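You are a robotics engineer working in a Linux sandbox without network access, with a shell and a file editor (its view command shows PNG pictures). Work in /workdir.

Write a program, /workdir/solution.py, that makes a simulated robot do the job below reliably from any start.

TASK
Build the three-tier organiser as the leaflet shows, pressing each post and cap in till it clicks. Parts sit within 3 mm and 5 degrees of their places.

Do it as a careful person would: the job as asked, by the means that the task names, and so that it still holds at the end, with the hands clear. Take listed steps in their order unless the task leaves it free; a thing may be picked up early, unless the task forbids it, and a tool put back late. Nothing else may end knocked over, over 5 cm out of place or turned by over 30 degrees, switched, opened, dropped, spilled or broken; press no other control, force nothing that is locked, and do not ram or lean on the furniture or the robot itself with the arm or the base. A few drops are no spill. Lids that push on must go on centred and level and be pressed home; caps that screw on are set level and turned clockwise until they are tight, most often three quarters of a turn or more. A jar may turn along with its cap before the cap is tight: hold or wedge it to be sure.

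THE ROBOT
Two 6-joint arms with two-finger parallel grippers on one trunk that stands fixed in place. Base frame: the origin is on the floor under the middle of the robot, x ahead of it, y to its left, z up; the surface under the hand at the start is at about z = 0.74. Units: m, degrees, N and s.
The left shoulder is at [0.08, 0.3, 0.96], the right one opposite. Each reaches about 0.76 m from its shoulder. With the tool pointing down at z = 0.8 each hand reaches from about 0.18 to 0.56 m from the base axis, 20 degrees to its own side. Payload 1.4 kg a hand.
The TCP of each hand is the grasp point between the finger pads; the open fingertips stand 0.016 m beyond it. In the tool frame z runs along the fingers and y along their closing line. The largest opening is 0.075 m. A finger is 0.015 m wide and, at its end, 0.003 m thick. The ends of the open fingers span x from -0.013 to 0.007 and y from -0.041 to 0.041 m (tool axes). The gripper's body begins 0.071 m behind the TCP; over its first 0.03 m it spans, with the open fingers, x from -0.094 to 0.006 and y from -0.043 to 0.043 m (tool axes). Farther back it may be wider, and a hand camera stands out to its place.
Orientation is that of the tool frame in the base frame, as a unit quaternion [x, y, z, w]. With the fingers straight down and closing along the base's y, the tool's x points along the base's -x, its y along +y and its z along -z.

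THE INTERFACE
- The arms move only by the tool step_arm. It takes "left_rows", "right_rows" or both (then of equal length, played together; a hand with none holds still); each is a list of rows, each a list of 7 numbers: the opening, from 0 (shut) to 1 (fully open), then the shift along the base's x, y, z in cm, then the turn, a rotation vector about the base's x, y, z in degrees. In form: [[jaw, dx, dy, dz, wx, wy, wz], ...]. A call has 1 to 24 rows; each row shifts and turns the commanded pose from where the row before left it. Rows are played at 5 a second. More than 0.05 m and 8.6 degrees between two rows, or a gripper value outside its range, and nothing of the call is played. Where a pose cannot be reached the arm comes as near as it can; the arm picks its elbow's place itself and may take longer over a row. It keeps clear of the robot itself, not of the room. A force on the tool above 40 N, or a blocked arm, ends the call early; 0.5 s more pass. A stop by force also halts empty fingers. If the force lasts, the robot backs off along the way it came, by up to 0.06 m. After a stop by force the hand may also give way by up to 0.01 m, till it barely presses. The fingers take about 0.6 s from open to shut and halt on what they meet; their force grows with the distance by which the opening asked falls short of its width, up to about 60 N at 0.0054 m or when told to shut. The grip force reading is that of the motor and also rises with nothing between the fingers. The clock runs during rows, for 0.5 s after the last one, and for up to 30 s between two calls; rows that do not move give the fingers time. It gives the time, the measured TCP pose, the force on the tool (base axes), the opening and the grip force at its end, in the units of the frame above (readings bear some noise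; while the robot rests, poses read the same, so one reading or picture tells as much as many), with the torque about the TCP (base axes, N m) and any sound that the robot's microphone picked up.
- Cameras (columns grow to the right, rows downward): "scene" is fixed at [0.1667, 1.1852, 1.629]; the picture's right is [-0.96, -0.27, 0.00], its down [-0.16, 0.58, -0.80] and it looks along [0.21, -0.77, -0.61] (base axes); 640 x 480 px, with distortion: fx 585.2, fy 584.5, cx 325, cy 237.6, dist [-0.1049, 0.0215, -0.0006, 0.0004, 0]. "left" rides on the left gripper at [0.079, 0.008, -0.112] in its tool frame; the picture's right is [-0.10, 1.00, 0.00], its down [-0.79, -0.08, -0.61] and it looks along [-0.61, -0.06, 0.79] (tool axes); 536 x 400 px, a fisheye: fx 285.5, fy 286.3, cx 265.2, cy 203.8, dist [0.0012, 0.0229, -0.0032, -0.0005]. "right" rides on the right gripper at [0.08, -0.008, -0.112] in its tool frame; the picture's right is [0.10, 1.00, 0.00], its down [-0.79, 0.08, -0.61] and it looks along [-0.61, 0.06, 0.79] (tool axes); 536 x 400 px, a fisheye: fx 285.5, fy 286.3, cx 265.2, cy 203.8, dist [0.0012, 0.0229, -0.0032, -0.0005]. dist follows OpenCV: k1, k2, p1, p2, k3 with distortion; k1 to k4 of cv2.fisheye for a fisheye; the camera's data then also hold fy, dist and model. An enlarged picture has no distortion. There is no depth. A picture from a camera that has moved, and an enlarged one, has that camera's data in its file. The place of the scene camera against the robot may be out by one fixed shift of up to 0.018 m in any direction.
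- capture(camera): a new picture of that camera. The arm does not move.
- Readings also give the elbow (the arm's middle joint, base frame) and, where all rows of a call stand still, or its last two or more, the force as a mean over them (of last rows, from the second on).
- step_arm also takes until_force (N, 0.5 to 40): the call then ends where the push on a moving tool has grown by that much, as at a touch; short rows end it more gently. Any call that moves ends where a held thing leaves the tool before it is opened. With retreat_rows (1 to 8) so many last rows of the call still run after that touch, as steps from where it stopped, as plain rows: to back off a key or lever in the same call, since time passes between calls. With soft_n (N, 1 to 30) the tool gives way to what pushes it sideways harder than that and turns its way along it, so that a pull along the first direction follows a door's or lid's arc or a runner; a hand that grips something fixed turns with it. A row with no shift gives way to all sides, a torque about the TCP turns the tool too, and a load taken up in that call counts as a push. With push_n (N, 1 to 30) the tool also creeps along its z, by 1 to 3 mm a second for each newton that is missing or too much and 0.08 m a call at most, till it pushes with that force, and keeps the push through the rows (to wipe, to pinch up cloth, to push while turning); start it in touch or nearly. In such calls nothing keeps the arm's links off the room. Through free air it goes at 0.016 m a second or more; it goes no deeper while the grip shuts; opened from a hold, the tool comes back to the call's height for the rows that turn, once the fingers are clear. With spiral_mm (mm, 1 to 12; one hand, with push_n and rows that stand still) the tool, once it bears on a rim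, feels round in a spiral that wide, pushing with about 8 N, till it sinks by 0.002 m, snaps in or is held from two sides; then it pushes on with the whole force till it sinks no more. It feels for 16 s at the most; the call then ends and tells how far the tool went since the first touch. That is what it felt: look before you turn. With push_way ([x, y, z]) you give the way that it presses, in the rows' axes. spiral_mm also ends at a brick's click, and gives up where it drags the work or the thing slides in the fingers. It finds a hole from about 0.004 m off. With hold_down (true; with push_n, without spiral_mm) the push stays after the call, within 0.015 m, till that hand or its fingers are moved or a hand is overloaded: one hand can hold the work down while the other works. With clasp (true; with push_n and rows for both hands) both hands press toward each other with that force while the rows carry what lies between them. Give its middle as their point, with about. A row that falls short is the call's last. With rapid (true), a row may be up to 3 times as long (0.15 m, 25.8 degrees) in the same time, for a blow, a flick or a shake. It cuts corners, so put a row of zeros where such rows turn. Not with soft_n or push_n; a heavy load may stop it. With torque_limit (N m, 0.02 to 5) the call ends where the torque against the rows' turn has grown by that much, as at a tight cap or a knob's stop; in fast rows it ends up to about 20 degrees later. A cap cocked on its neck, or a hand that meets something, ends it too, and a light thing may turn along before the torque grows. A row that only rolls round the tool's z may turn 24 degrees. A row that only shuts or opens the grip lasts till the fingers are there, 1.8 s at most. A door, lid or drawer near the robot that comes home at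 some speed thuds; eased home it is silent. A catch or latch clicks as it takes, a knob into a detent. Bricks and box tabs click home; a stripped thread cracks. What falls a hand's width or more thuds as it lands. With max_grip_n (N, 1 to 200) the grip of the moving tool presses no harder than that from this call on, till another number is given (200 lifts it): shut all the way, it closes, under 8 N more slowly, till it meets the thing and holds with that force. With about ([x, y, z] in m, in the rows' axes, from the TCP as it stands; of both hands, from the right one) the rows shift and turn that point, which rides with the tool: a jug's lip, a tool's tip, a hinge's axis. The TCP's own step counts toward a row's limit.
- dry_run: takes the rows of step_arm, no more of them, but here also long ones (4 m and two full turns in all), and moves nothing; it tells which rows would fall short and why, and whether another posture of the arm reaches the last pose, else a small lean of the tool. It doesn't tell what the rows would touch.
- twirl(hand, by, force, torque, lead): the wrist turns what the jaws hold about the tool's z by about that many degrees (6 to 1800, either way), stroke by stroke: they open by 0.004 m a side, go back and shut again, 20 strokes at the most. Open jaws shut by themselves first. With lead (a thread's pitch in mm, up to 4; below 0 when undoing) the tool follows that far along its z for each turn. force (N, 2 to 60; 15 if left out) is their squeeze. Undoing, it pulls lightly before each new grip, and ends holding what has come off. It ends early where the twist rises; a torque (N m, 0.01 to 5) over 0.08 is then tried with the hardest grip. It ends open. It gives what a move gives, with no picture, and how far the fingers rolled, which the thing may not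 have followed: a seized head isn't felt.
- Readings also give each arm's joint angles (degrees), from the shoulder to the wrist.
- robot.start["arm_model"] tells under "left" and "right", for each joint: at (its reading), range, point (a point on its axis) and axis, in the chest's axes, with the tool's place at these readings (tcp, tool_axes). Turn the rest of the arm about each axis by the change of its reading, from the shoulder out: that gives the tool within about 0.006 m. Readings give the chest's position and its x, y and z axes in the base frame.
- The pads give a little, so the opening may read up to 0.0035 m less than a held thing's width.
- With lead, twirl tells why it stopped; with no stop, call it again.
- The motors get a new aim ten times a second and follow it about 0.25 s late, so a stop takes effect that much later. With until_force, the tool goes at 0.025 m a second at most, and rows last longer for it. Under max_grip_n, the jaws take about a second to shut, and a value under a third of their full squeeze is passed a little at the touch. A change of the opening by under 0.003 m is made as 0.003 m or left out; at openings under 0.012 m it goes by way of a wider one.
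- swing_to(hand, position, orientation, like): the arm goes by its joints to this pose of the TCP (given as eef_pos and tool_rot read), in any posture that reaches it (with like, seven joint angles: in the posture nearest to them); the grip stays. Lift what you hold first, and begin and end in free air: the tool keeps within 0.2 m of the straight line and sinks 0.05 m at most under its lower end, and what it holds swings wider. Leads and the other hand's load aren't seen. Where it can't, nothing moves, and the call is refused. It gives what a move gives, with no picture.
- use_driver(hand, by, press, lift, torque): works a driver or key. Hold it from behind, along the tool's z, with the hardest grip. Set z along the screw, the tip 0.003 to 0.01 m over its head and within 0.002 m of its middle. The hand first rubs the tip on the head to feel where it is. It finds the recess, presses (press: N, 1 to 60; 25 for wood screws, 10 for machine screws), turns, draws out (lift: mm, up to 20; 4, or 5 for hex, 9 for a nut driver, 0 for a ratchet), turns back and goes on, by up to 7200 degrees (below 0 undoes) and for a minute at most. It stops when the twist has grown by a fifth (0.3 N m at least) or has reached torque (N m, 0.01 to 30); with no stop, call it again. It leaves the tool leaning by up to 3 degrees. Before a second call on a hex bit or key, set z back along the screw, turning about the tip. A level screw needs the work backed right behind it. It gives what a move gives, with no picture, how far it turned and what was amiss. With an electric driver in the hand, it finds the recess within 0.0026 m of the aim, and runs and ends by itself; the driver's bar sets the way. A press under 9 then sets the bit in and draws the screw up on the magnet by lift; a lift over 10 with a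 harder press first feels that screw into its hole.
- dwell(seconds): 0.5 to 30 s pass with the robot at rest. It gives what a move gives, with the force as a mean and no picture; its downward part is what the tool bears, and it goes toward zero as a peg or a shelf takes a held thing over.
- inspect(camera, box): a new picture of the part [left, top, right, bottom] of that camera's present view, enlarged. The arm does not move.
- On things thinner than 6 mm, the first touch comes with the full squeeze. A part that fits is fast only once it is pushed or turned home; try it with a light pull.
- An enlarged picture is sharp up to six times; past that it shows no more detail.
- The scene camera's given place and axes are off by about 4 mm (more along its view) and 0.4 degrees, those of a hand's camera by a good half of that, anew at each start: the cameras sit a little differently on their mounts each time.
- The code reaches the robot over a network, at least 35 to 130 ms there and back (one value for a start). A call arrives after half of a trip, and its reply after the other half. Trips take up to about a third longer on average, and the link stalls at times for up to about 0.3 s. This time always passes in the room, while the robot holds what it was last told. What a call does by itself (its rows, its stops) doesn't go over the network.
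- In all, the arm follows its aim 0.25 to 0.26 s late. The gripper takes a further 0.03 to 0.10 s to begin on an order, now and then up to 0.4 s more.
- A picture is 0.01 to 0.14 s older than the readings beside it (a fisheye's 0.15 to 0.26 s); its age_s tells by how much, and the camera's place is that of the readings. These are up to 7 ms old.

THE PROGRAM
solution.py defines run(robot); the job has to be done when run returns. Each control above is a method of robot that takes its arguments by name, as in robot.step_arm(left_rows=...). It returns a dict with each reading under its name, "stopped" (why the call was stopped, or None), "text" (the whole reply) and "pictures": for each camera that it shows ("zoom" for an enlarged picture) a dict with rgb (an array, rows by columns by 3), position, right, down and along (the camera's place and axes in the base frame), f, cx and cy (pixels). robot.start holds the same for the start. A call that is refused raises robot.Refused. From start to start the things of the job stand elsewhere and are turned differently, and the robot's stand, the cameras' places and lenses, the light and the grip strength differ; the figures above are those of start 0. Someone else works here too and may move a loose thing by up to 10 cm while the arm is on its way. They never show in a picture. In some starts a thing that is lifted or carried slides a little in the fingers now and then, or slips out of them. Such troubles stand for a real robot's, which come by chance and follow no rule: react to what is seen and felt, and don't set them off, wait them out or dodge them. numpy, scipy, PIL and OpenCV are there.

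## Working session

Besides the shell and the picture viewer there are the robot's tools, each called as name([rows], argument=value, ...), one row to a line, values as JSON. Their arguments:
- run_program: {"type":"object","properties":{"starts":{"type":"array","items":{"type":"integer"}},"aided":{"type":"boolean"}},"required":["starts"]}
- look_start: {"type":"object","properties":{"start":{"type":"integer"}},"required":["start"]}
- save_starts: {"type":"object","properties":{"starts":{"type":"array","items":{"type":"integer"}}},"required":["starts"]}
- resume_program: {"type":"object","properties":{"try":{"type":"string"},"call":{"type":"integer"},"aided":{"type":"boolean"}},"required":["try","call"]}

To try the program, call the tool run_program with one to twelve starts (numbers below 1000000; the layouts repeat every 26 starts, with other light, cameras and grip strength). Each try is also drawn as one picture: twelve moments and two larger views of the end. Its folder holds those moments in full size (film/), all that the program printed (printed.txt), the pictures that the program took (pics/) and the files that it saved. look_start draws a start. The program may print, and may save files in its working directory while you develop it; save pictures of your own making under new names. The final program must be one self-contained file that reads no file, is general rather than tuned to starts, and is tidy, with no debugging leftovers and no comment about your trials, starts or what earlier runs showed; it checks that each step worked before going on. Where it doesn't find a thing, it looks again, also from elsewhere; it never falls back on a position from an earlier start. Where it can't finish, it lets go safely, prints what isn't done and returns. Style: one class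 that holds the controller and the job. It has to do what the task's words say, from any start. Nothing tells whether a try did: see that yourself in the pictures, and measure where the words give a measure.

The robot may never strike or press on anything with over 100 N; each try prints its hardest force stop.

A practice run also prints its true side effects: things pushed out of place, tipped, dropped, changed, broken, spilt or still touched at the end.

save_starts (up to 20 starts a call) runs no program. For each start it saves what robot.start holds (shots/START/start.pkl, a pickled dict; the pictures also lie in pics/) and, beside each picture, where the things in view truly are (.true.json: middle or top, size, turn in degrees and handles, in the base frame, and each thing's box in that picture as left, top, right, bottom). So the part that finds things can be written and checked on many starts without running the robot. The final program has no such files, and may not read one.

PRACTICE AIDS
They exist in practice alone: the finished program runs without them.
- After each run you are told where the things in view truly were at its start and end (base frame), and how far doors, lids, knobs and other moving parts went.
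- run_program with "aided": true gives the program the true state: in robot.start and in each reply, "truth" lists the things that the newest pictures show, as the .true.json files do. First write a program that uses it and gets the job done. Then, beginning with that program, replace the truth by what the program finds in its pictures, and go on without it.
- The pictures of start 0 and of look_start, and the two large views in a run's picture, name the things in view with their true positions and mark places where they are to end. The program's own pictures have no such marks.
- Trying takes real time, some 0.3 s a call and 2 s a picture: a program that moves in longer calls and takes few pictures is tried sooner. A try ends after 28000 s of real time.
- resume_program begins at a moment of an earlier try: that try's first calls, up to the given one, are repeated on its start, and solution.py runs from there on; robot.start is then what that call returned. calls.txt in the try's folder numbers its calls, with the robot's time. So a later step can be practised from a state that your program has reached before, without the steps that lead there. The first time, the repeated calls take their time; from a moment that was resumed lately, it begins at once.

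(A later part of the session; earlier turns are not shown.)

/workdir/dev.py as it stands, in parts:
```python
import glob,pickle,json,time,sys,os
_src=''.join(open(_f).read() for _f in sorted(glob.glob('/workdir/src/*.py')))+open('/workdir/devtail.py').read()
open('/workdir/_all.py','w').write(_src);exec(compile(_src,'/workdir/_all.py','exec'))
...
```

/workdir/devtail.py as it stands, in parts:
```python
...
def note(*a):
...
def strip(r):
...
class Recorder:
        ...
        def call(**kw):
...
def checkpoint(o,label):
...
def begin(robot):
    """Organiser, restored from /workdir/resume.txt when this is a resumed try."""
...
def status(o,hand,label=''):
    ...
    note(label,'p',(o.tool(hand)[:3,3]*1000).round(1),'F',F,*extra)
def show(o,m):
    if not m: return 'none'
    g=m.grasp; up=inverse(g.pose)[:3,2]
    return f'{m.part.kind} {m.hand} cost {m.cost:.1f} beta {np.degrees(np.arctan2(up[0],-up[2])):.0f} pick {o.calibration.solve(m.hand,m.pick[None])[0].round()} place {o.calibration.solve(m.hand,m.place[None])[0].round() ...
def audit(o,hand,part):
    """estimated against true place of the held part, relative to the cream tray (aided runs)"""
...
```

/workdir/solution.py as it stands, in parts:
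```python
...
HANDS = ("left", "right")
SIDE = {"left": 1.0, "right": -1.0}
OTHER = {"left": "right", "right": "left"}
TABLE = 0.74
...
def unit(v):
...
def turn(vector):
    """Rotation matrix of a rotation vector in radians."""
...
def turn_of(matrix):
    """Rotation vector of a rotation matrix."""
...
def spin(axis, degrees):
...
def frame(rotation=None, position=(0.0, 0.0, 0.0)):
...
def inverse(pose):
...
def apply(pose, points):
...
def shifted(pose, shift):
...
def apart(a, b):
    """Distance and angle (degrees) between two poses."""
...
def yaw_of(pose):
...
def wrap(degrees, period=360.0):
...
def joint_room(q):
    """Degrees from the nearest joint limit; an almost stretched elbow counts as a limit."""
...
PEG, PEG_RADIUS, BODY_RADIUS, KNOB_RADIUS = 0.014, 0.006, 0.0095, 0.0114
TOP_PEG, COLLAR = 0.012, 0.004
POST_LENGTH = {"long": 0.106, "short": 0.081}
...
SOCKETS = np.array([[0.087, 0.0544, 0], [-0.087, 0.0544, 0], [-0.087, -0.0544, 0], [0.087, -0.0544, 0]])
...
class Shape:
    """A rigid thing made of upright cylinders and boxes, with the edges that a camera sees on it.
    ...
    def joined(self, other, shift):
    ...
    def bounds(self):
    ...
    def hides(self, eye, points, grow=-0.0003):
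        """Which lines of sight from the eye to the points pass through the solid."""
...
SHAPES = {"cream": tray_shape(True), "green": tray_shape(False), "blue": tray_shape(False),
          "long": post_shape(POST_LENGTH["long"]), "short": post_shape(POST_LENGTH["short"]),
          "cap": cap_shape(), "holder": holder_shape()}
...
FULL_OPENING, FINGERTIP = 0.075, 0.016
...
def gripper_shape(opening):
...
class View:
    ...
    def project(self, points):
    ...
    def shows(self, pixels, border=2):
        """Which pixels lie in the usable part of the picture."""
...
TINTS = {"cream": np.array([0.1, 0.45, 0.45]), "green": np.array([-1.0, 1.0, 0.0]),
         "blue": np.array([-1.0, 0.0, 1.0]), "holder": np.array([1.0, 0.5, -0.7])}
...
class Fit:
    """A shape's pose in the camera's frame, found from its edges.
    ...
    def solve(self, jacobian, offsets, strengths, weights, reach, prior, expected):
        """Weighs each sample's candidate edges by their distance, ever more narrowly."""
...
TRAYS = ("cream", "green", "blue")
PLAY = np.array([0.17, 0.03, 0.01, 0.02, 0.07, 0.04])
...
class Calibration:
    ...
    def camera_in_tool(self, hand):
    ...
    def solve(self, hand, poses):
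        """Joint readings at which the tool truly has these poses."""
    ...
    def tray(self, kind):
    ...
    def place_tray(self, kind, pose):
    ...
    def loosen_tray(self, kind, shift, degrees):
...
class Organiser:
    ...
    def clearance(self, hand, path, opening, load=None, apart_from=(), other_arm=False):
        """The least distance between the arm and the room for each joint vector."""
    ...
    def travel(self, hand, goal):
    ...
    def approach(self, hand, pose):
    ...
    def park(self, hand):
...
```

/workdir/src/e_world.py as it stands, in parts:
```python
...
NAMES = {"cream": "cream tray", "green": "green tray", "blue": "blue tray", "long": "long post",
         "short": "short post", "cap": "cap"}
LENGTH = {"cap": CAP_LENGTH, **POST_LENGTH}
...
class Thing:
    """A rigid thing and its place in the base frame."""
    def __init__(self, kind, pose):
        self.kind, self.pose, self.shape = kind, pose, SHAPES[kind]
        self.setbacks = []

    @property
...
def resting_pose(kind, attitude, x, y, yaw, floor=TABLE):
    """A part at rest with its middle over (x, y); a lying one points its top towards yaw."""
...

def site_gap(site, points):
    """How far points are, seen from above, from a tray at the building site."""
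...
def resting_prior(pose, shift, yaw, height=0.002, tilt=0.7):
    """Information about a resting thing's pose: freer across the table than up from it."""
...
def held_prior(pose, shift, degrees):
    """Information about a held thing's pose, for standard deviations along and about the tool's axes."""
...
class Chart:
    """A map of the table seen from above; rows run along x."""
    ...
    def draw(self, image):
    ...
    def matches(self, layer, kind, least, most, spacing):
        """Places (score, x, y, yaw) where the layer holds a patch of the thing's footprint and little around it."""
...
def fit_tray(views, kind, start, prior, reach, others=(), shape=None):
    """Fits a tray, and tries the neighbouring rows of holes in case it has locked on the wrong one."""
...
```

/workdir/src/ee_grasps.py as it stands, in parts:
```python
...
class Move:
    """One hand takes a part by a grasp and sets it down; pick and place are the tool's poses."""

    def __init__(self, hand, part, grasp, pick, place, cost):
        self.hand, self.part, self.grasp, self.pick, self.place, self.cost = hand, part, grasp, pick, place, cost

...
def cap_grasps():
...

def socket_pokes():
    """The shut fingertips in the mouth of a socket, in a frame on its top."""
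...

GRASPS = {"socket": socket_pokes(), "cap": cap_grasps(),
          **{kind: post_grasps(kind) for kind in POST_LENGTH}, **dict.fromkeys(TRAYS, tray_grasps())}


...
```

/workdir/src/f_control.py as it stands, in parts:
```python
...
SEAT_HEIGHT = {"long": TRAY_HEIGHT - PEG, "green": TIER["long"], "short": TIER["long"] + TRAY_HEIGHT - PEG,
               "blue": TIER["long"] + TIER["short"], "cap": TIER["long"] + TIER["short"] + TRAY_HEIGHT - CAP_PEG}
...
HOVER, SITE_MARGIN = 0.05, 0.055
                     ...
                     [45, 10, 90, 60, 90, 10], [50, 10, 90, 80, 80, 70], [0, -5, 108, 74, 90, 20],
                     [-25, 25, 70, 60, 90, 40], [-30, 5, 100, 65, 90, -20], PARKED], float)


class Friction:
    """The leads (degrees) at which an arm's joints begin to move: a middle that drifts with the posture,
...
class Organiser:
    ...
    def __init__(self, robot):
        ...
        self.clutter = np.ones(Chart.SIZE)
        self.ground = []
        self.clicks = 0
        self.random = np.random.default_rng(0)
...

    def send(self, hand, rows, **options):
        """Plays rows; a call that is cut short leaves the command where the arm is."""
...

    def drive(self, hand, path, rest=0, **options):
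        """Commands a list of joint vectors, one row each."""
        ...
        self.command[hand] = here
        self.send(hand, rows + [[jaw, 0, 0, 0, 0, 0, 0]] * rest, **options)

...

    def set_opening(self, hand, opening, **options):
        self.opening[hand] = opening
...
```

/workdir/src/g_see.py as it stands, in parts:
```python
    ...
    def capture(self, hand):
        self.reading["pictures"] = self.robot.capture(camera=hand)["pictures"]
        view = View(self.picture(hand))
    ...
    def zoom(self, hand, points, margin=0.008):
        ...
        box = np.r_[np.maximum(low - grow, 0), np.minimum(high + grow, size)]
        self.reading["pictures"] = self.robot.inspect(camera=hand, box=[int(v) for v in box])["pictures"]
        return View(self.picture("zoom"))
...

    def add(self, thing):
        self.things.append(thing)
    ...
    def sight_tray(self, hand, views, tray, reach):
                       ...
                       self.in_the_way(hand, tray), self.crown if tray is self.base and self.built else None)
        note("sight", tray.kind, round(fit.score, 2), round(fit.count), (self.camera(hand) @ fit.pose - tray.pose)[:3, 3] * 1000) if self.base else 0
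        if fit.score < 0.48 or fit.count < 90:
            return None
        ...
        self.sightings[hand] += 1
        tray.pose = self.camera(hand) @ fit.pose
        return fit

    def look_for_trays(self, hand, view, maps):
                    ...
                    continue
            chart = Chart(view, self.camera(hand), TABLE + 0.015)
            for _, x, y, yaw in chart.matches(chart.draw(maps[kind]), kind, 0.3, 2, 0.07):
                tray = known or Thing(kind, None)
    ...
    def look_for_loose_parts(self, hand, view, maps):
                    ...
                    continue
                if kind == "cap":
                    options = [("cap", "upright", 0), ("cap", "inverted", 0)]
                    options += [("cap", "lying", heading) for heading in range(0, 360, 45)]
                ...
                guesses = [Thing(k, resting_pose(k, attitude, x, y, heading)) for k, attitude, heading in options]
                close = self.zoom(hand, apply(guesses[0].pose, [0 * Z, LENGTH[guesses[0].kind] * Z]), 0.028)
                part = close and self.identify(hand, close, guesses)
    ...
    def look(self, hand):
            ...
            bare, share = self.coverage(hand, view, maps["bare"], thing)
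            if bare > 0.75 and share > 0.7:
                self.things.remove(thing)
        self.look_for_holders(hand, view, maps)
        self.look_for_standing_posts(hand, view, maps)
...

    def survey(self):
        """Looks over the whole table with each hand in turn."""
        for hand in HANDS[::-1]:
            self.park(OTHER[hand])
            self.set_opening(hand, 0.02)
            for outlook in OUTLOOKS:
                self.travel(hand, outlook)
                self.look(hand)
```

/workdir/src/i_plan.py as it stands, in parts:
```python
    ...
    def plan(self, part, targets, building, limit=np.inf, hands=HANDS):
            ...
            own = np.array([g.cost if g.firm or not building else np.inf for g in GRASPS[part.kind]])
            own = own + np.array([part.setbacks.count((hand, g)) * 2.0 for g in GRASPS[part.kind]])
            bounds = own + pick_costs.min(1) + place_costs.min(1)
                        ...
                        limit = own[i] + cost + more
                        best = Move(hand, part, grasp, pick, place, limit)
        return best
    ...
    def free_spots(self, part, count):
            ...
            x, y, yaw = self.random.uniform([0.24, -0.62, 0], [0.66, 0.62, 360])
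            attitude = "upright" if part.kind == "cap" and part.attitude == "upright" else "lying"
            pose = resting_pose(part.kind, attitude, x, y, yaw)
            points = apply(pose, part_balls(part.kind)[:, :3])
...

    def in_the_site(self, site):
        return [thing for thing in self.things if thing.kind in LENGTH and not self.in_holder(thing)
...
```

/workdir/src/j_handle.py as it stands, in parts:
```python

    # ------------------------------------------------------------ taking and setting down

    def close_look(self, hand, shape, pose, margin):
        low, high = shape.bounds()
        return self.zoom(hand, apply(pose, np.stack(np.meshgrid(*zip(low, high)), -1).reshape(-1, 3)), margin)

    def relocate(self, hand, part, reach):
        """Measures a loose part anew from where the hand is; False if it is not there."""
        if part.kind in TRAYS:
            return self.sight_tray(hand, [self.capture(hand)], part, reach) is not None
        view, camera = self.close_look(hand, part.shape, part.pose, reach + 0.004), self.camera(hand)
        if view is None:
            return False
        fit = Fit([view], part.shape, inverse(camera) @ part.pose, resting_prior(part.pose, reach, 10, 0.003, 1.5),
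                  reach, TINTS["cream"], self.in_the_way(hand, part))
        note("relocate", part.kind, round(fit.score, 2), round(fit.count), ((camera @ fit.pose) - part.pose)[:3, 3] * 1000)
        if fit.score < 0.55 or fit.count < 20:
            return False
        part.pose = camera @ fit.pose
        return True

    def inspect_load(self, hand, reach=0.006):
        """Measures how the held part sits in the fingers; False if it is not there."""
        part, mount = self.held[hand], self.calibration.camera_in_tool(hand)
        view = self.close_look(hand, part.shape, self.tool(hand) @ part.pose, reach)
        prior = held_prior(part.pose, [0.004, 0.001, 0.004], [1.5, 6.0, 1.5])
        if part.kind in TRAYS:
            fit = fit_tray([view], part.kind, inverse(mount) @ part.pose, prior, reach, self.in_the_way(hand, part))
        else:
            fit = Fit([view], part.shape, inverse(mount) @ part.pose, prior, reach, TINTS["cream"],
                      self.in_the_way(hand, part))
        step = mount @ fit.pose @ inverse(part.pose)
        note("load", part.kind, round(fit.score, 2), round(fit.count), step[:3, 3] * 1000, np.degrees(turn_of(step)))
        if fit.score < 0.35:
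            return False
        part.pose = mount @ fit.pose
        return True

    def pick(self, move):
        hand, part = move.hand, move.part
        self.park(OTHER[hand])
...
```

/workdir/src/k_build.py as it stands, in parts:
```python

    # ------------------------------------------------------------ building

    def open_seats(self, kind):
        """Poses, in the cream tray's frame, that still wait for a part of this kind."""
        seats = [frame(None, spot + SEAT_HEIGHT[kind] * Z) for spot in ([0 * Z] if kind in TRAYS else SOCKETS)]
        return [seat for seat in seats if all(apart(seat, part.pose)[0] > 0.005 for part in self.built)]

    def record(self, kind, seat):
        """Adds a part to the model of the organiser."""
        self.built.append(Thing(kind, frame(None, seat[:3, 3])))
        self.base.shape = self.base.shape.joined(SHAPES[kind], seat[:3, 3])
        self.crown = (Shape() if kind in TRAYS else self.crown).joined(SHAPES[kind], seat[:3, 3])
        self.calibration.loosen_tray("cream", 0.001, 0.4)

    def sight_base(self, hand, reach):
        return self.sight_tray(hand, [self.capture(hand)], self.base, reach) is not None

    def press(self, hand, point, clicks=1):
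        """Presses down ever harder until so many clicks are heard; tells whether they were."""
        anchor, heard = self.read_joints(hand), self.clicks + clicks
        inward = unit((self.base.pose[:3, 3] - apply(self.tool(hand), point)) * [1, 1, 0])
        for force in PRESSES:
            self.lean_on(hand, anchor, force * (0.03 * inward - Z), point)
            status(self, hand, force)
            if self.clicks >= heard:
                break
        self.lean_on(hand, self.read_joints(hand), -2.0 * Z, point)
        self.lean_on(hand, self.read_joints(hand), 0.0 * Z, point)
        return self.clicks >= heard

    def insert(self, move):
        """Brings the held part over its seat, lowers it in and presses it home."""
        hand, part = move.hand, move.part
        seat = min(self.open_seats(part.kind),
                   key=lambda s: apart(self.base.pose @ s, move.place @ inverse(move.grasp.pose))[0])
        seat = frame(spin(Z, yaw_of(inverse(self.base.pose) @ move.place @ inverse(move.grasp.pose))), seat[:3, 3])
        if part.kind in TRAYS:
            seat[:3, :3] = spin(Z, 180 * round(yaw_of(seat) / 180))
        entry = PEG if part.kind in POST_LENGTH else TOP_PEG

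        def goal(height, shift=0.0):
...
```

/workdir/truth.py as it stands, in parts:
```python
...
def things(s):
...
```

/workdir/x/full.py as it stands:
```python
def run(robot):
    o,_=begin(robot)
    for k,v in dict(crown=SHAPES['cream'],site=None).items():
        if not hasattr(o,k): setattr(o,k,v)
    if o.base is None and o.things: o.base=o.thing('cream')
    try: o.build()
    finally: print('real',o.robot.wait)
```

```bash
cd /workdir && python3 - <<'EOF'
def sub(p,old,new,cnt=1):
    s=open(p).read(); assert old in s,(p,old); open(p,'w').write(s.replace(old,new) if cnt==0 else s.replace(old,new,cnt))
def between(p,a,b,new):
    s=open(p).read(); i=s.index(a); j=s.index(b,i) if b else len(s); open(p,'w').write(s[:i]+new+s[j:])

F='src/f_control.py'
between(F,"    def send(","    def drive(",'''    def call(self, control, **arguments):
        try:
            return getattr(self.robot, control)(**arguments)
        except self.robot.Refused as refusal:
            raise Trouble(f"{control} was refused: {refusal}") from refusal

    def play_rows(self, hand, rows):
        before = self.read_joints(hand)
        reply = self.call("step_arm", **{hand + "_rows": rows})
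        self.reading.update(reply)
        self.clicks += reply["text"].count("snap") + reply["text"].count("click")
        self.play[hand] = np.clip(self.play[hand] + self.read_joints(hand) - before, -PLAY, PLAY)
        remark(self)
        return reply["stopped"]

    def send(self, hand, rows):
        """Plays rows. After a call that is cut short, the command is taken to be where the arm comes to rest."""
        for first in range(0, len(rows), 24):
            stopped = self.play_rows(hand, rows[first:first + 24])
            if stopped:
                self.play_rows(hand, [[rows[0][0], 0, 0, 0, 0, 0, 0]] * 2)
                self.command[hand], self.friction[hand] = self.read_pose(hand), Friction()
                raise Trouble(f"the {hand} arm stopped: {stopped}")

''')
sub(F,"def drive(self, hand, path, rest=0, **options):","def drive(self, hand, path, rest=0):")
sub(F,"* rest, **options)","* rest)")
between(F,"    def set_opening(",None,'''    def set_opening(self, hand, opening):
        self.opening[hand] = opening
        self.send(hand, [[opening / FULL_OPENING, 0, 0, 0, 0, 0, 0]] * 3)
        return self.reading[hand + "_opening"]
''')
sub(F,'''        self.ground = []
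''','''        self.ground, self.last_seen = [], []
        self.grip = {hand: None for hand in HANDS}
''')
sub(F,'''class Friction:''','''SPOTS = np.array([(x, y, TABLE) for x in np.arange(0.2, 0.84, 0.03) for y in np.arange(-0.72, 0.721, 0.03)])
PATIENCE = 16


class Friction:''')
sub(F,"PARKED], float)\n\n\nSPOTS","PARKED], float)\nSPOTS")

G='src/g_see.py'
sub(G,'self.robot.capture(camera=hand)','self.call("capture", camera=hand)')
sub(G,'self.robot.inspect(camera=hand, box=[int(v) for v in box])','self.call("inspect", camera=hand, box=[int(v) for v in box])')
sub(G,'''        note("sight", tray.kind, round(fit.score, 2), round(fit.count), (self.camera(hand) @ fit.pose - tray.pose)[:3, 3] * 1000) if self.base else 0
''','''        note("sight", tray.kind, round(fit.score, 2), round(fit.count), (self.camera(hand) @ fit.pose - tray.pose)[:3, 3] * 1000)
''')
sub(G,'''        tray.pose = self.camera(hand) @ fit.pose
        return fit
''','''        tray.pose, tray.doubtful = self.camera(hand) @ fit.pose, False
        return fit
''')
sub(G,'''            chart = Chart(view, self.camera(hand), TABLE + 0.015)
            for _, x, y, yaw in chart.matches(chart.draw(maps[kind]), kind, 0.3, 2, 0.07):''','''            top = self.top_tray() if known is self.base and self.built else kind
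            chart = Chart(view, self.camera(hand), TABLE + 0.015 + SEAT_HEIGHT.get(top, 0.0) * (top != kind))
            for _, x, y, yaw in chart.matches(chart.draw(maps[top]), kind, 0.3, 2, 0.07):''')
sub(G,'''    def add(self, thing):''','''    def top_tray(self):
        return [part.kind for part in [self.base] + self.built if part.kind in TRAYS][-1]

    def forget(self, thing):
        self.things.remove(thing)
        self.last_seen.append(thing.middle)

    def add(self, thing):''')
sub(G,'''            if bare > 0.75 and share > 0.7:
                self.things.remove(thing)''','''            if bare > 0.75 and share > 0.7:
                note("gone", thing.kind, thing.middle)
                self.forget(thing)''')
between(G,'''                if kind == "cap":
                    options = [("cap", "upright", 0)''','''                close = self.zoom(''','''                guesses = likenesses(kind, x, y, yaw)
''')
between(G,"    def survey(",None,'''    def survey(self):
        """Looks over the whole table with each hand in turn."""
        for hand in HANDS[::-1]:
            self.park(OTHER[hand])
            self.set_opening(hand, 0.02)
            for outlook in OUTLOOKS:
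                self.travel(hand, outlook)
                self.look(hand)

    def missing(self):
        """The kinds of part of which fewer are known than are still needed."""
        needed = {kind: (1 if kind in TRAYS else 4) - sum(part.kind == kind for part in self.built) for kind in NAMES}
        return [kind for kind in NAMES if sum(not thing.doubtful for thing in self.all(kind)) < needed[kind]]

    def best_outlook(self, hand, interest):
        """A posture from which the hand's camera sees much that is of interest: worth, joints, spots seen."""
        q = self.random.uniform([-50, -15, 45, 0, 55, -100], [65, 50, 125, 0, 125, 100], (300, 6))
        q[:, 3] = 180 - q[:, 1] - q[:, 2] - self.random.uniform(-35, 30, len(q))
        height = self.calibration.tools(hand, q)[:, 2, 3] - TABLE
        q = q[(joint_room(q) > 3) & (height > 0.1) & (height < 0.3)]
        options, lens = [(0.0, None, None)], self.lens[hand]
        for posture in q[self.clearance(hand, q, 0.02) > 0.035]:
            camera = self.calibration.camera(hand, posture)
            points, eye = apply(inverse(camera), SPOTS), camera[:3, 3]
            seen = lens.shows(lens.project(points), 25) & (points[:, 2] > 0.05)
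            seen &= np.linalg.norm(SPOTS[:, :2] - eye[:2], axis=1) < min(0.3, 1.1 * (eye[2] - TABLE))
            for shape, pose in [(gripper_shape(0.02), self.calibration.tools(hand, posture)[0])] + [
                    (tray.shape, tray.pose) for tray in self.all("cream") if not tray.doubtful]:
                seen[seen] = ~shape.hides(apply(inverse(pose), eye), apply(inverse(pose), SPOTS[seen]), 0.004)
            options.append((interest @ seen, posture, seen))
        return max(options, key=lambda option: option[0])

    def search(self, looks):
        """Looks from new places, first near where things were last seen, until nothing is missing."""
        interest = np.where(np.abs(SPOTS[:, 0] - 0.47) < 0.25, 0.05, 0.015)
        for place in self.last_seen:
            interest = interest + np.exp(-(np.linalg.norm((SPOTS - place)[:, :2], axis=1) / 0.12) ** 2)
        for _ in range(looks):
            if not self.missing():
                break
            (_, posture, seen), hand = max(((self.best_outlook(hand, interest), hand) for hand in HANDS),
                                           key=lambda option: option[0][0])
            note("search", self.missing(), hand, posture)
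            if posture is not None:
                interest = interest * np.where(seen, 0.25, 1.0)
                self.park(OTHER[hand])
                self.set_opening(hand, 0.02)
                self.travel(hand, posture)
                self.look(hand)
        self.last_seen = self.last_seen if self.missing() else []
''')

E='src/e_world.py'
sub(E,"        self.setbacks = []\n","        self.setbacks, self.doubtful = [], False\n")
sub(E,'''def site_gap(''','''def likenesses(kind, x, y, yaw):
    """The resting parts that a cap-like or post-like patch may turn out to be."""
    if kind == "cap":
        options = [("cap", "upright", 0), ("cap", "inverted", 0)]
        options += [("cap", "lying", yaw + heading) for heading in range(0, 360, 45)]
    else:
        options = [(post, "lying", yaw + flip) for post in POST_LENGTH for flip in (0, 180)]
    return [Thing(name, resting_pose(name, attitude, x, y, heading)) for name, attitude, heading in options]


def site_gap(''')

H='src/ee_grasps.py'
sub(H,'''    def __init__(self, hand, part, grasp, pick, place, cost):
        self.hand, self.part, self.grasp, self.pick, self.place, self.cost = hand, part, grasp, pick, place, cost''','''    def __init__(self, hand, part, grasp, pick, place, cost, building=False):
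        self.hand, self.part, self.grasp, self.pick, self.place = hand, part, grasp, pick, place
        self.cost, self.building = cost, building''')
between(H,"def socket_pokes","GRASPS =","")
sub(H,'''GRASPS = {"socket": socket_pokes(), "cap": cap_grasps(),
          **{kind''','''GRASPS = {"cap": cap_grasps(), **{kind''')
sub(H,"POST_LENGTH}, **dict","POST_LENGTH},\n          **dict")

I='src/i_plan.py'
sub(I,"best = Move(hand, part, grasp, pick, place, limit)","best = Move(hand, part, grasp, pick, place, limit, building)")
sub(I,"own = own + np.array([part.setbacks.count((hand, g)) * 2.0 for g in GRASPS[part.kind]])",
"""for failed_hand, failed in part.setbacks:
                own = own + [1.5 * (hand == failed_hand) * (apart(g.pose, failed.pose)[1] < 8) + 0.3
                             for g in GRASPS[part.kind]]""")
sub(I,'''    def in_the_site(self, site):''','''    def plan_release(self, hand):
        """A move that puts what a hand holds on a free spot."""
        part, grasp = self.held[hand], self.grip[hand]
        index, best, limit = GRASPS[part.kind].index(grasp), None, np.inf
        for pose, crowding in self.free_spots(part, 80):
            far = crowding + 4 * np.linalg.norm(pose[:2, 3] - [0.42, 0.25 * SIDE[hand]])
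            tools, costs = self.reaches(hand, part.kind, [pose])
            place, cost = self.free_reach(hand, part, grasp, tools[index], costs[index], limit - far)
            if place is not None:
                best, limit = Move(hand, part, grasp, None, place, cost), cost + far
        return best

    def in_the_site(self, site):''')
sub(I,'''            attitude = "upright" if part.kind == "cap" and part.attitude == "upright" else "lying"
''','''            attitude = self.random.choice(["upright", "upright", "lying"]) if part.kind == "cap" else "lying"
''')

open('src/j_handle.py','w').write('''
    # ------------------------------------------------------------ taking and setting down

    def close_look(self, hand, shape, pose, margin):
        low, high = shape.bounds()
        return self.zoom(hand, apply(pose, np.stack(np.meshgrid(*zip(low, high)), -1).reshape(-1, 3)), margin)

    def relocate(self, hand, part, reach):
        """Measures a loose part anew from where the hand is, and tries whether it lies the other way round."""
        if part.kind in TRAYS:
            return self.sight_tray(hand, [self.capture(hand)], part, reach) is not None
        view, camera = self.close_look(hand, part.shape, part.pose, reach + 0.004), self.camera(hand)
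        if view is None:
            return False
        guesses = [part.pose]
        if reach > 0.007 and not self.in_holder(part):
            guesses.append(part.pose @ frame(spin(Y, 180), LENGTH[part.kind] * Z))
        fits = [Fit([view], part.shape, inverse(camera) @ guess, resting_prior(guess, reach, 10, 0.003, 1.5),
                    reach, TINTS["cream"], self.in_the_way(hand, part)) for guess in guesses]
        fit = fits[-1] if fits[-1].score > fits[0].score + 0.08 else fits[0]
        note("relocate", part.kind, [round(f.score, 2) for f in fits], round(fit.count), ((camera @ fit.pose) - part.pose)[:3, 3] * 1000)
        if fit.score < 0.48 or fit.count < 18:
            return False
        part.pose = camera @ fit.pose
        return True

    def confirm(self, hand, part, reach):
        """Makes sure that a loose part is where it is thought to be; if not, it has to be searched for."""
        if not self.relocate(hand, part, reach):
            if part is self.base:
                self.doubt_base()
            else:
                self.forget(part)
            raise Trouble(f"the {NAMES[part.kind]} is not where it was")

    def doubt_base(self):
        self.base.doubtful = True
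        self.last_seen.append(self.base.middle)

    def holds(self, hand):
        return self.reading[hand + "_opening"] > 0.45 * self.grip[hand].width

    def inspect_load(self, hand, reach=0.006):
        """Measures how the held part sits in the fingers; tells whether it could be made out."""
        part, mount = self.held[hand], self.calibration.camera_in_tool(hand)
        if not self.holds(hand):
            raise Trouble(f"the {NAMES[part.kind]} has left the fingers")
        view = self.close_look(hand, part.shape, self.tool(hand) @ part.pose, reach + 0.004)
        others, best = self.in_the_way(hand, part), None
        for shift, degrees in SLIDES:
            guess = frame(spin(Y, degrees), shift) @ part.pose
            prior = held_prior(guess, [0.004, 0.001, 0.004], [1.5, 6.0, 1.5])
            fit = (fit_tray([view], part.kind, inverse(mount) @ guess, prior, reach, others) if part.kind in TRAYS
                   else Fit([view], part.shape, inverse(mount) @ guess, prior, reach, TINTS["cream"], others))
            best = fit if best is None or fit.score > best.score + 0.03 else best
            if best.score > 0.55:
                break
        note("load", part.kind, round(best.score, 2), round(best.count), (mount @ best.pose @ inverse(part.pose))[:3, 3] * 1000, np.degrees(turn_of(mount @ best.pose @ inverse(part.pose))))
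        if best.score > 0.4:
            part.pose = mount @ best.pose
        return best.score > 0.4

    def pick(self, move):
        hand, part, grasp = move.hand, move.part, move.grasp
        self.park(OTHER[hand])
        self.set_opening(hand, grasp.opening)
        relative = inverse(part.pose) @ move.pick
        self.approach(hand, shifted(move.pick, HOVER * Z))
        for height, reach in ((0.038, 0.01), (0.024, 0.005)):
            self.confirm(hand, part, reach)
            goal = part.pose @ relative
            distance, angle = apart(goal, move.pick)
            if distance > 0.016 or angle > 12:
                raise Trouble(f"the {NAMES[part.kind]} has moved")
            self.settle(hand, shifted(goal, height * Z), across=0.0016, along=0.004)
        self.creep(hand, shifted(goal, 0.005 * Z), 0.012)
        for _ in range(3):
            self.nudge(hand, goal, np.zeros(3), touching=True)
            miss = (self.tool(hand) - goal)[:3, 3]
            if miss[2] < 0.0015:
                break
        note("settled", miss * 1000)
        if miss[2] > 0.006 or abs(miss @ goal[:3, 1]) > 0.006:
            raise Trouble(f"the fingers did not get round the {NAMES[part.kind]}")
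        seat = inverse(self.tool(hand)) @ part.pose
        width = self.set_opening(hand, 0.0)
        note("width", width, self.reading[hand + "_gripper_force"])
        if not 0.45 * grasp.width < width < grasp.width + 0.003:
            self.set_opening(hand, grasp.opening)
            raise Trouble(f"the fingers did not shut on the {NAMES[part.kind]}")
        self.things.remove(part)
        self.held[hand], self.grip[hand] = part, grasp
        slip = apply(seat, grasp.pose[:3, 3]) * [1, 0, 1]
        part.pose = shifted(inverse(grasp.pose), slip)
        self.glide(hand, shifted(self.tool(hand), HOVER * Z))
        self.inspect_load(hand)

    def release(self, hand):
        part = self.held[hand]
        part.pose = self.tool(hand) @ part.pose
        self.held[hand] = None
        self.set_opening(hand, self.grip[hand].opening)
        return part

    def withdraw(self, hand):
        self.nudge(hand, shifted(self.tool(hand), 0.008 * Z), np.zeros(3), touching=True)
        self.glide(hand, shifted(self.tool(hand), (HOVER - 0.008) * Z))

    def lay_down(self, move):
        hand, part, target = move.hand, move.part, move.place @ inverse(move.grasp.pose)
        self.approach(hand, shifted(target @ inverse(part.pose), 0.04 * Z))
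        self.inspect_load(hand)
        goal = target @ inverse(part.pose)
        self.settle(hand, shifted(goal, 0.012 * Z), across=0.003, along=0.003)
        self.glide(hand, shifted(goal, -0.002 * Z), 0.004, touching=True)
        for _ in range(2):
            if (self.tool(hand) - goal)[2, 3] > 0.001:
                self.nudge(hand, shifted(goal, -0.002 * Z), np.zeros(3), touching=True)
        self.release(hand)
        part.pose, part.setbacks = target, []
        self.things.append(part)
        if part.kind in TRAYS:
            self.calibration.place_tray(part.kind, target)
        self.withdraw(hand)
        self.confirm(hand, part, 0.01)
''')

open('src/k_build.py','w').write('''
    # ------------------------------------------------------------ building

    def open_seats(self, kind):
        """Poses, in the cream tray's frame, that still wait for a part of this kind."""
        seats = [frame(None, spot + SEAT_HEIGHT[kind] * Z) for spot in ([0 * Z] if kind in TRAYS else SOCKETS)]
        return [seat for seat in seats if all(apart(seat, part.pose)[0] > 0.005 for part in self.built)]

    def record(self, kind, seat):
        """Adds a part to the model of the organiser."""
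        self.built.append(Thing(kind, frame(None, seat[:3, 3])))
        self.base.shape = self.base.shape.joined(SHAPES[kind], seat[:3, 3])
        self.crown = (Shape() if kind in TRAYS else self.crown).joined(SHAPES[kind], seat[:3, 3])
        self.calibration.loosen_tray("cream", 0.001, 0.4)

    def sight_base(self, hand, reach):
        return self.sight_tray(hand, [self.capture(hand)], self.base, reach) is not None

    def press(self, hand, point, clicks):
        """Presses down ever harder until the count of clicks rises; tells whether it did."""
        anchor = self.read_joints(hand)
        inward = unit((self.base.pose[:3, 3] - apply(self.tool(hand), point)) * [1, 1, 0])
        for force in PRESSES:
            if self.clicks > clicks:
                break
            self.lean_on(hand, anchor, force * (0.03 * inward - Z), point)
            status(self, hand, force)
        return self.clicks > clicks

    def ease(self, hand, point):
        """Takes the push off the tool."""
        for force in (2.0, 0.0):
            self.lean_on(hand, self.read_joints(hand), -force * Z, point)

    def over_seat(self, hand, seat, height):
        """The tool's pose that holds its part at a height over a seat."""
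        return shifted(self.base.pose @ seat, height * Z) @ inverse(self.held[hand].pose)

    def seat_error(self, hand, seat):
        """How far the held part's peg, or each of its sockets, is from its place."""
        part = self.held[hand]
        points = SOCKETS if part.kind in TRAYS else np.zeros((1, 3))
        return apply(self.tool(hand) @ part.pose, points) - apply(self.base.pose @ seat, points)

    def aim(self, hand, seat, entry, offset):
        """Holds the part just over its seat, by what the hand's camera sees of both."""
        part = self.held[hand]
        outlook = self.over_seat(hand, seat, entry + 0.026)
        if part.kind in TRAYS:
            inward = (self.base.pose - outlook)[:3, 3] @ outlook[:3, 1] * outlook[:3, 1]
            outlook = shifted(outlook, 0.07 * unit(inward * [1, 1, 0]))
        self.approach(hand, outlook)
        self.inspect_load(hand)
        before = self.base.pose
        if not self.sight_base(hand, 0.008):
            self.doubt_base()
            self.look(hand)
            if self.base.doubtful or apart(before, self.base.pose)[0] > 0.012:
                raise Trouble("the organiser is not where it was")
        for _ in range(3):
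            self.settle(hand, shifted(self.over_seat(hand, seat, entry + 0.01), offset), part.pose[:3, 3], 0.0015)
            seen = self.inspect_load(hand, 0.003)
            if part.kind in LENGTH:
                self.sight_base(hand, 0.004)
            if np.linalg.norm((self.seat_error(hand, seat) - offset)[:, :2], axis=1).max() < 0.003:
                break
        audit(self, hand, part)
        if not seen:
            raise Trouble(f"cannot make out the {NAMES[part.kind]} in the fingers")

    def lower_in(self, hand, seat, entry, offset):
        """Lowers the held part into its seat with a light push; tells whether it went in."""
        part = self.held[hand]
        point = part.pose[:3, 3]
        self.settle(hand, shifted(self.over_seat(hand, seat, entry + 0.0015), offset), point, 0.001, 0.0025)
        note("entry", self.seat_error(hand, seat).mean(0) * 1000)
        self.nudge(hand, shifted(self.over_seat(hand, seat, entry - 0.006), offset), point, touching=True)
        self.glide(hand, self.over_seat(hand, seat, 0.0), 0.003, touching=True)
        self.lean_on(hand, self.calibration.solve(hand, self.over_seat(hand, seat, 0.0)[None])[0], -3.0 * Z, point)
        if part.kind in TRAYS:
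            self.inspect_load(hand, 0.004)
        note("height", self.seat_error(hand, seat)[:, 2] * 1000, self.seat_error(hand, seat).mean(0)[:2] * 1000)
        return self.seat_error(hand, seat)[:, 2].max() < 0.0045

    def insert(self, move):
        """Brings the held part over its seat, lowers it in and, unless it is a tray, presses it till it clicks."""
        hand, part = move.hand, move.part
        planned = inverse(self.base.pose) @ move.place @ inverse(move.grasp.pose)
        seat = min(self.open_seats(part.kind), key=lambda s: apart(s, planned)[0])
        seat[:3, :3] = spin(Z, 180 * round(yaw_of(planned) / 180) if part.kind in TRAYS else yaw_of(planned))
        entry = PEG if part.kind in POST_LENGTH else TOP_PEG
        for offset in AIMS:
            self.aim(hand, seat, entry, offset)
            clicks = self.clicks
            home = self.lower_in(hand, seat, entry, offset)
            if part.kind in LENGTH:
                home = (home or self.clicks > clicks) and self.press(hand, part.pose[:3, 3], clicks)
            self.ease(hand, part.pose[:3, 3])
            if home:
                self.release(hand)
                self.record(part.kind, seat)
                self.withdraw(hand)
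                return
            note("MISSED")
            self.glide(hand, shifted(self.tool(hand), 0.025 * Z), 0.005)
        raise Trouble(f"the {NAMES[part.kind]} does not go into its seat")

    # ------------------------------------------------------------ the job

    def plan_site(self):
        """The next move that clears the building site or brings the cream tray there; None once it is ready."""
        if self.site is None:
            self.site = self.choose_site()
            note("site", self.site[:2, 3], yaw_of(self.site), len(self.in_the_site(self.site)))
        moves = [move for move in map(self.plan_aside, self.in_the_site(self.site)) if move]
        move = min(moves, key=lambda m: m.cost, default=None)
        turned = abs(wrap(yaw_of(self.base.pose) - yaw_of(self.site), 180))
        if move is None and (apart(self.base.pose, self.site)[0] > 0.015 or turned > 6):
            move = self.plan(self.base, [self.site], False) or self.plan_by_stages(self.base, [self.site], False)
        if move is None:
            self.site = self.base.pose
        return move

    def plan_part(self, kind):
        """The next move towards seating a part of this kind, by way of the table if there is no good direct one."""
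        targets = [self.base.pose @ seat for seat in self.open_seats(kind)]
        move = None
        for part in self.all(kind):
            move = self.plan(part, targets, True, move.cost if move else np.inf) or move
        if move is None or move.cost > 5.0:
            direct = move
            for part in self.all(kind):
                limit = np.inf if move is None else move.cost + (move is direct)
                move = self.plan_by_stages(part, targets, True, limit) or move
        for part in self.all(kind):
            move = move or self.plan_aside(part)
        if move is None:
            raise Trouble(f"there is no way to take a {NAMES[kind]}")
        return move

    def advance(self, kind):
        """Makes one move towards seating a part of this kind."""
        if self.last_seen or kind in self.missing():
            self.search(12 if not self.all(kind) or self.base.doubtful else 5)
        if not self.all(kind) or self.base.doubtful:
            raise Trouble(f"cannot find the {NAMES['cream' if self.base.doubtful else kind]}")
        move = (None if self.built else self.plan_site()) or self.plan_part(kind)
        note("move", show(self, move))
        try:
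            self.pick(move)
            (self.insert if move.building else self.lay_down)(move)
        except Trouble:
            move.part.setbacks.append((move.hand, move.grasp))
            raise

    def free_hands(self):
        """Lifts each hand clear and sets down what it still holds."""
        for hand in HANDS:
            part = self.held[hand]
            if part and not self.holds(hand):
                self.last_seen.append(apply(self.tool(hand), part.middle))
                self.held[hand] = None
                if part is self.base:
                    self.things.append(part)
                    part.pose, part.doubtful = self.calibration.tray(part.kind), True
            if self.clearance(hand, self.joints(hand), self.opening[hand], self.held[hand])[0] < 0.015:
                self.withdraw(hand)
            if self.held[hand]:
                move = self.plan_release(hand)
                if move is None:
                    raise Trouble(f"there is no room to put the {NAMES[part.kind]} down")
                self.lay_down(move)

    def get_ready(self):
        for hand in HANDS:
            self.set_opening(hand, 0.03)
            self.find_fingers(hand)
        self.survey()
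        self.search(12)
        self.base = self.thing("cream")
        if self.base is None:
            raise Trouble("cannot find the cream tray")

    def build(self):
        if self.base is None:
            self.get_ready()
        for kind in SEAT_HEIGHT:
            attempts, troubled = 0, False
            while self.open_seats(kind):
                checkpoint(self, kind)
                done = len(self.built)
                try:
                    if troubled:
                        self.free_hands()
                    troubled = False
                    self.advance(kind)
                except Trouble as trouble:
                    note("TROUBLE", trouble)
                    troubled = True
                    if attempts >= PATIENCE:
                        raise
                attempts = 0 if len(self.built) > done else attempts + 1
                if attempts > 2 * PATIENCE:
                    raise Trouble(f"no headway with the {NAMES[kind]}")

    def finish(self):
        """Lets go of everything and moves both hands out of the way."""
        for _ in range(4):
            try:
                self.free_hands()
                for hand in HANDS:
                    self.park(hand)
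                return
            except Trouble:
                continue

    def run(self):
        try:
            self.build()
        except Trouble as trouble:
            undone = [f"{len(self.open_seats(kind))} x {NAMES[kind]}" for kind in SEAT_HEIGHT if self.open_seats(kind)]
            print(f"Stopped, since {trouble}. Not fitted: {', '.join(undone)}.")
        else:
            print("The organiser is built; all posts and caps clicked.")
        finally:
            self.finish()


def run(robot):
    Organiser(robot).run()
''')
sub(F,"PATIENCE = 16\n",'''SLIDES = [(0 * X, 0)] + [(0.006 * way, 0) for way in (X, -X, Z, -Z)] + [(0 * X, degrees) for degrees in (-12, 12)]
AIMS = (0 * X, 0 * X, 0.002 * X, -0.002 * X, 0.002 * Y, -0.002 * Y)
PATIENCE = 14
''')
s=open('devtail.py').read()
s=s.replace("def show(o,m):",'''def remark(o):
    extra=[l for l in o.reading['text'].split('\\n') if not l.startswith(('left','right','chest','clock')) and l.strip() and 'heard: snap'!=l.strip()]
    if extra: note('REMARK',getattr(o.robot,'n',0),*extra)
def show(o,m):''')
s=s.replace("return f'{m.part.kind} {m.hand} cost","return f'{\"BUILD\" if m.building else \"shift\"} {m.part.kind} {m.hand} cost")
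open('devtail.py','w').write(s)
open('x/full.py','w').write('''def run(robot):
    o,_=begin(robot); t=time.time()
    try: o.run()
    except BaseException: note(traceback.format_exc()); raise
    finally: print('real',round(o.robot.wait),round(time.time()-t),'troubles',open('notes.txt').read().count('TROUBLE'),'missed',open('notes.txt').read().count('MISSED'))
''')
EOF
cat > build.py <<'EOF'
import glob,sys,re
s=''.join(open(f).read() for f in sorted(glob.glob('/workdir/src/*.py')))
if len(sys.argv)>1: s+=open('/workdir/devtail.py').read()+'\n'+open(sys.argv[1]).read()
else: s=re.sub(r'(?m)^ +(note|status|audit|checkpoint|remark)\(.*\n','',s)
open('/workdir/solution.py','w').write(s); compile(s,'solution.py','exec')
EOF
cat > nt.sh <<'EOF'
#!/bin/bash
d=$(ls -d /workdir/runs/$(printf %03d $1)_*)
grep -v -E "^(relocate|sight|load|settled|width|down|[0-9]+\.0 .*\]$)" $d/notes.txt | cut -c1-140 | tail -${2:-70}; echo ...; tail -${3:-6} $d/notes.txt
EOF
python3 build.py x/full.py; python3 -m pyflakes solution.py 2>&1 | head
```

```text
python3.13: No module named pyflakes
```

run_program(starts=[1,0], aided=true)

```text
start 1: the program ran to its end; ended at 1304 s after 856 calls; force stops 0; side effects: none; picture: runs/021_start1/film.png
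truly, at the start (base frame, m): small cream tray middle [0.527, 0.002, 0.759], turned 177.0 degrees; small green tray middle [0.533, 0.299, 0.755], turned 68.0 degrees; small blue tray middle [0.551, -0.377, 0.755], turned -89.0 degrees; long post middle [0.282, 0.243, 0.8], turned -87.0 degrees; long post middle [0.284, 0.195, 0.8], turned -87.0 degrees; long post middle [0.286, 0.147, 0.8], turned -87.0 degrees; long post middle [0.288, 0.099, 0.8], turned -87.0 degrees; short post middle [0.606, -0.217, 0.75], turned 78.0 degrees; short post middle [0.406, -0.496, 0.75], turned 143.0 degrees; short post middle [0.271, -0.264, 0.75], turned 64.0 degrees; short post middle [0.353, -0.148, 0.75], turned -144.0 degrees; post cap middle [0.391, 0.1, 0.753], turned -104.0 degrees; post cap middle [0.347, 0.319, 0.753], turned -162.0 degrees; post cap middle [0.392, -0.4, 0.753], turned 167.0 degrees; post cap middle [0.503, -0.22, 0.753], turned -2.0 degrees; post holder middle [0.33, -0.37, 0.75], turned -90.0 degrees
truly, at the end (base frame, m): small cream tray middle [0.369, -0.017, 0.759], turned -137.0 degrees; small green tray middle [0.368, -0.017, 0.873], turned 43.0 degrees; small blue tray middle [0.368, -0.017, 0.958], turned 43.0 degrees; long post middle [0.396, 0.083, 0.817], turned 92.0 degrees; long post middle [0.267, -0.037, 0.817], turned -98.0 degrees; long post middle [0.471, 0.002, 0.817], turned 82.0 degrees; long post middle [0.342, -0.117, 0.817], turned -90.0 degrees; short post middle [0.341, -0.117, 0.915], turned -28.0 degrees; short post middle [0.266, -0.037, 0.915], turned 159.0 degrees; short post middle [0.47, 0.003, 0.915], turned -68.0 degrees; short post middle [0.395, 0.083, 0.915], turned -21.0 degrees; post cap middle [0.266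, -0.036, 0.975], turned -133.0 degrees; post cap middle [0.395, 0.083, 0.975], turned 140.0 degrees; post cap middle [0.341, -0.117, 0.975], turned -149.0 degrees; post cap middle [0.47, 0.002, 0.975], turned 24.0 degrees; post holder middle [0.33, -0.37, 0.75], turned -90.0 degrees
The organiser is built; all posts and caps clicked.
real 1128 1252 troubles 7 missed 1

start 0: the program ran to its end; ended at 937 s after 681 calls; force stops 0; side effects: none; picture: runs/021_start0/film.png
truly, at the start (base frame, m): small cream tray middle [0.497, 0.05, 0.759], turned 158.0 degrees; small green tray middle [0.535, 0.417, 0.755], turned 152.0 degrees; small blue tray middle [0.47, -0.404, 0.755], turned 102.0 degrees; long post middle [0.35, 0.343, 0.8], turned -95.0 degrees; long post middle [0.345, 0.296, 0.8], turned -95.0 degrees; long post middle [0.341, 0.248, 0.8], turned -95.0 degrees; long post middle [0.336, 0.2, 0.8], turned -95.0 degrees; short post middle [0.305, 0.056, 0.75], turned -153.0 degrees; short post middle [0.271, -0.247, 0.75], turned -72.0 degrees; short post middle [0.589, -0.145, 0.75], turned 130.0 degrees; short post middle [0.601, -0.213, 0.75], turned -145.0 degrees; post cap middle [0.257, 0.312, 0.753], turned 23.0 degrees; post cap middle [0.358, 0.52, 0.753], turned 9.0 degrees; post cap middle [0.441, -0.09, 0.753], turned 114.0 degrees; post cap middle [0.253, -0.353, 0.753], turned 129.0 degrees; post holder middle [0.348, 0.319, 0.75], turned -95.0 degrees
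truly, at the end (base frame, m): small cream tray middle [0.352, 0.092, 0.759], turned -179.0 degrees; small green tray middle [0.351, 0.092, 0.873], turned -179.0 degrees; small blue tray middle [0.352, 0.092, 0.958], turned -179.0 degrees; long post middle [0.44, 0.038, 0.817], turned 41.0 degrees; long post middle [0.439, 0.148, 0.817], turned -131.0 degrees; long post middle [0.263, 0.145, 0.817], turned 40.0 degrees; long post middle [0.264, 0.035, 0.817], turned 40.0 degrees; short post middle [0.44, 0.038, 0.915], turned -169.0 degrees; short post middle [0.262, 0.145, 0.915], turned 63.0 degrees; short post middle [0.264, 0.035, 0.915], turned -38.0 degrees; short post middle [0.438, 0.148, 0.915], turned 157.0 degrees; post cap middle [0.265, 0.035, 0.975], turned 15.0 degrees; post cap middle [0.439, 0.148, 0.975], turned -43.0 degrees; post cap middle [0.263, 0.145, 0.975], turned 116.0 degrees; post cap middle [0.441, 0.038, 0.975], turned 95.0 degrees; post holder middle [0.348, 0.319, 0.75], turned -95.0 degrees
The organiser is built; all posts and caps clicked.
real 839 892 troubles 2 missed 0
```

```bash
cd /workdir; cp solution.py /workdir/x/first_complete.py; for d in runs/021_start1 runs/021_start0; do echo == $d; grep -E "^(\[ck|move|TROUBLE|MISSED|REMARK|search|gone|site|entry|height|audit)" $d/notes.txt | cut -c1-135 | awk '/^\[ck/{printf "\n%s %s ",$2,$3; next} /^move/{printf "%s %s %s c%s b%s",$2,$3,$4,$6,$8; next} /^audit/{sub("audit true-est","A"); printf " %s",$0; next} /^entry/{next} /^height/{printf " H%s",substr($0,8); next} {printf "\n    %s",$0}' | tr -s ' '; echo; done
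```

```text
== runs/021_start1

89 t=102] 
 site [ 0.37 -0.01] 45.0 2shift cap left c0.0 b-0
110 t=136] shift short left c2.5 b54
132 t=168] shift cream right c0.5 b-24
156 t=209] BUILD long left c0.8 b48 A [-0. 0.7 2.6] tilt 0 H[-2.72] [-0.53 -0.63]
189 t=258] BUILD long left c0.9 b48
 TROUBLE the long post is not where it was
193 t=268] 
 search ['long'] left [ 11.83 -0.14 114.55 54.94 63.11 55.4 ]BUILD long left c0.9 b48 A [-1.2 0.5 1.5] tilt 0 H[-0.88] [-0.61 1.14]
229 t=315] BUILD long left c1.0 b48 A [0.9 0.4 1.7] tilt 0 H[-1.05] [ 0.17 -0.53]
261 t=360] BUILD long right c1.2 b48
 TROUBLE the long post is not where it was
267 t=377] 
 search ['long'] left [ 55.9 26.48 89.27 75.15 102.68 38.56]BUILD long right c1.1 b48 A [-0.6 -0.6 1.1] tilt 1 H[-0.38] [ 0.8 -0.52]
316 t=445] BUILD green left c0.3 b-0 A [ 1. -1.1 0.7] tilt 1 H[ 9.79 9.47 10.8 11.12] [ 3.52 -2.83]
 MISSED A [ 1.3 -0.6 1.6] tilt 1 H[-1.27 -1.83 -2.23 -1.68] [-1.81 2.92]
363 t=508] BUILD short right c2.5 b48 A [ 5.1 -19.5 0.9] tilt 0
 TROUBLE cannot make out the short post in the fingers
388 t=545] BUILD short right c1.6 b54 A [-1.5 -0.4 1.5] tilt 0 H[-0.17] [ 0.45 -0.83]
434 t=606] shift short right c4.5 b90
456 t=660] BUILD short right c1.2 b48 A [0.4 0.2 2.1] tilt 1 H[-1.28] [-0.41 -0.3 ]
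489 t=710] shift short left c4.6 b68
 TROUBLE the short post has moved
495 t=745] shift short right c5.4 b60
522 t=801] BUILD short right c1.5 b48 A [-0.5 -0.5 1.8] tilt 1 H[-1.05] [ 0.99 -0.22]
557 t=850] shift short right c7.3 b-120
580 t=892] BUILD short left c2.0 b48 A [11. 15.1 0.9] tilt 0
 TROUBLE cannot make out the short post in the fingers
606 t=933] 
 TROUBLE the short post is not where it was
617 t=954] 
 search ['short'] left [ 26.62 32.23 69.67 81.55 98.88 -36.24]BUILD short left c1.8 b48 A [10.6 14.4 2.9] tilt 1
 TROUBLE cannot make out the short post in the fingers
648 t=992] BUILD short left c1.9 b48 A [-1.4 -0.5 1.9] tilt 0 H[-0.93] [-1.11 1.06]
689 t=1054] BUILD blue right c0.8 b-24 A [-1.3 0.3 0.8] tilt 1 H[ 0.43 -1.09 -1.4 0.13] [-0.18 -1.16]
720 t=1100] BUILD cap left c1.1 b-24 A [-2.4 0.4 0.9] tilt 0 H[-0.05] [ 0.02 -0.04]
751 t=1150] BUILD cap right c1.1 b-24 A [-3.6 -1.2 0.9] tilt 0 H[0.21] [-0.21 0.47]
786 t=1200] BUILD cap left c1.1 b-24 A [-2.3 0.8 1.3] tilt 1 H[-0.34] [-0.43 0.55]
821 t=1250] BUILD cap right c1.3 b-34 A [-1.4 -0.1 0.8] tilt 0 H[-0.02] [ 0.75 -0.25]
== runs/021_start0

79 t=97] 
 site [0.35 0.09] 0.0 1shift short left c3.1 b78
100 t=130] shift cream left c0.4 b-12
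121 t=161] BUILD long left c0.8 b48 A [-2.3 -0.6 1.8] tilt 0 H[-1.4] [ 0.87 -0.44]
151 t=201] BUILD long left c0.7 b48 A [-1.1 1.4 1.7] tilt 1 H[-0.47] [0.7 0.7]
185 t=245] BUILD long left c0.9 b48 A [-0. -0. 1.7] tilt 0 H[-0.44] [ 0.18 -0.04]
215 t=284] BUILD long left c1.0 b48 A [ 0.9 -0.9 2. ] tilt 1 H[-0.74] [-0.06 -0.3 ]
249 t=336] BUILD green left c0.2 b-12 A [ 0.1 -0.9 -1.3] tilt 0 H[-0.28 0.04 0.94 0.62] [-0.21 -0.34]
280 t=375] BUILD short left c1.6 b48 A [ 4. 18.7 2.8] tilt 2
 TROUBLE cannot make out the short post in the fingers
300 t=402] BUILD short left c1.4 b48 A [-1.6 -0.5 2.5] tilt 0 H[-0.75] [ 0.98 -0.23]
343 t=458] BUILD short left c2.2 b54 A [ 0.3 -1.9 2.3] tilt 1 H[-1.5] [-0.04 0.03]
375 t=503] BUILD short right c3.3 b48 A [ 9.7 -18.1 1.5] tilt 1
 TROUBLE cannot make out the short post in the fingers
399 t=538] BUILD short right c2.4 b48 A [-0.7 -1.5 1.4] tilt 0 H[-1.18] [ 0.75 -0.31]
446 t=597] shift short right c5.0 b54
471 t=632] BUILD short right c3.5 b48 A [0.3 1.1 1.8] tilt 1 H[-1.77] [-0.72 -0.82]
506 t=678] BUILD blue right c0.9 b-24 A [0.1 2.2 2.6] tilt 0 H[-2.29 -2.5 -3.4 -3.18] [-1.74 -2.13]
540 t=726] BUILD cap left c1.1 b-24 A [-1.6 -1. 1. ] tilt 0 H[0.18] [1.14 0.25]
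572 t=773] BUILD cap left c1.1 b-24 A [-2.9 -0.4 1.7] tilt 0 H[0.25] [ 0.36 -0.28]
607 t=819] BUILD cap right c1.5 b-44 A [-2.8 -0.7 0.5] tilt 1 H[0.66] [-0.11 -0.12]
645 t=882] BUILD cap right c1.9 b-34 A [-1. -0.4 0.6] tilt 0 H[-0.04] [-0.68 0.24]
```

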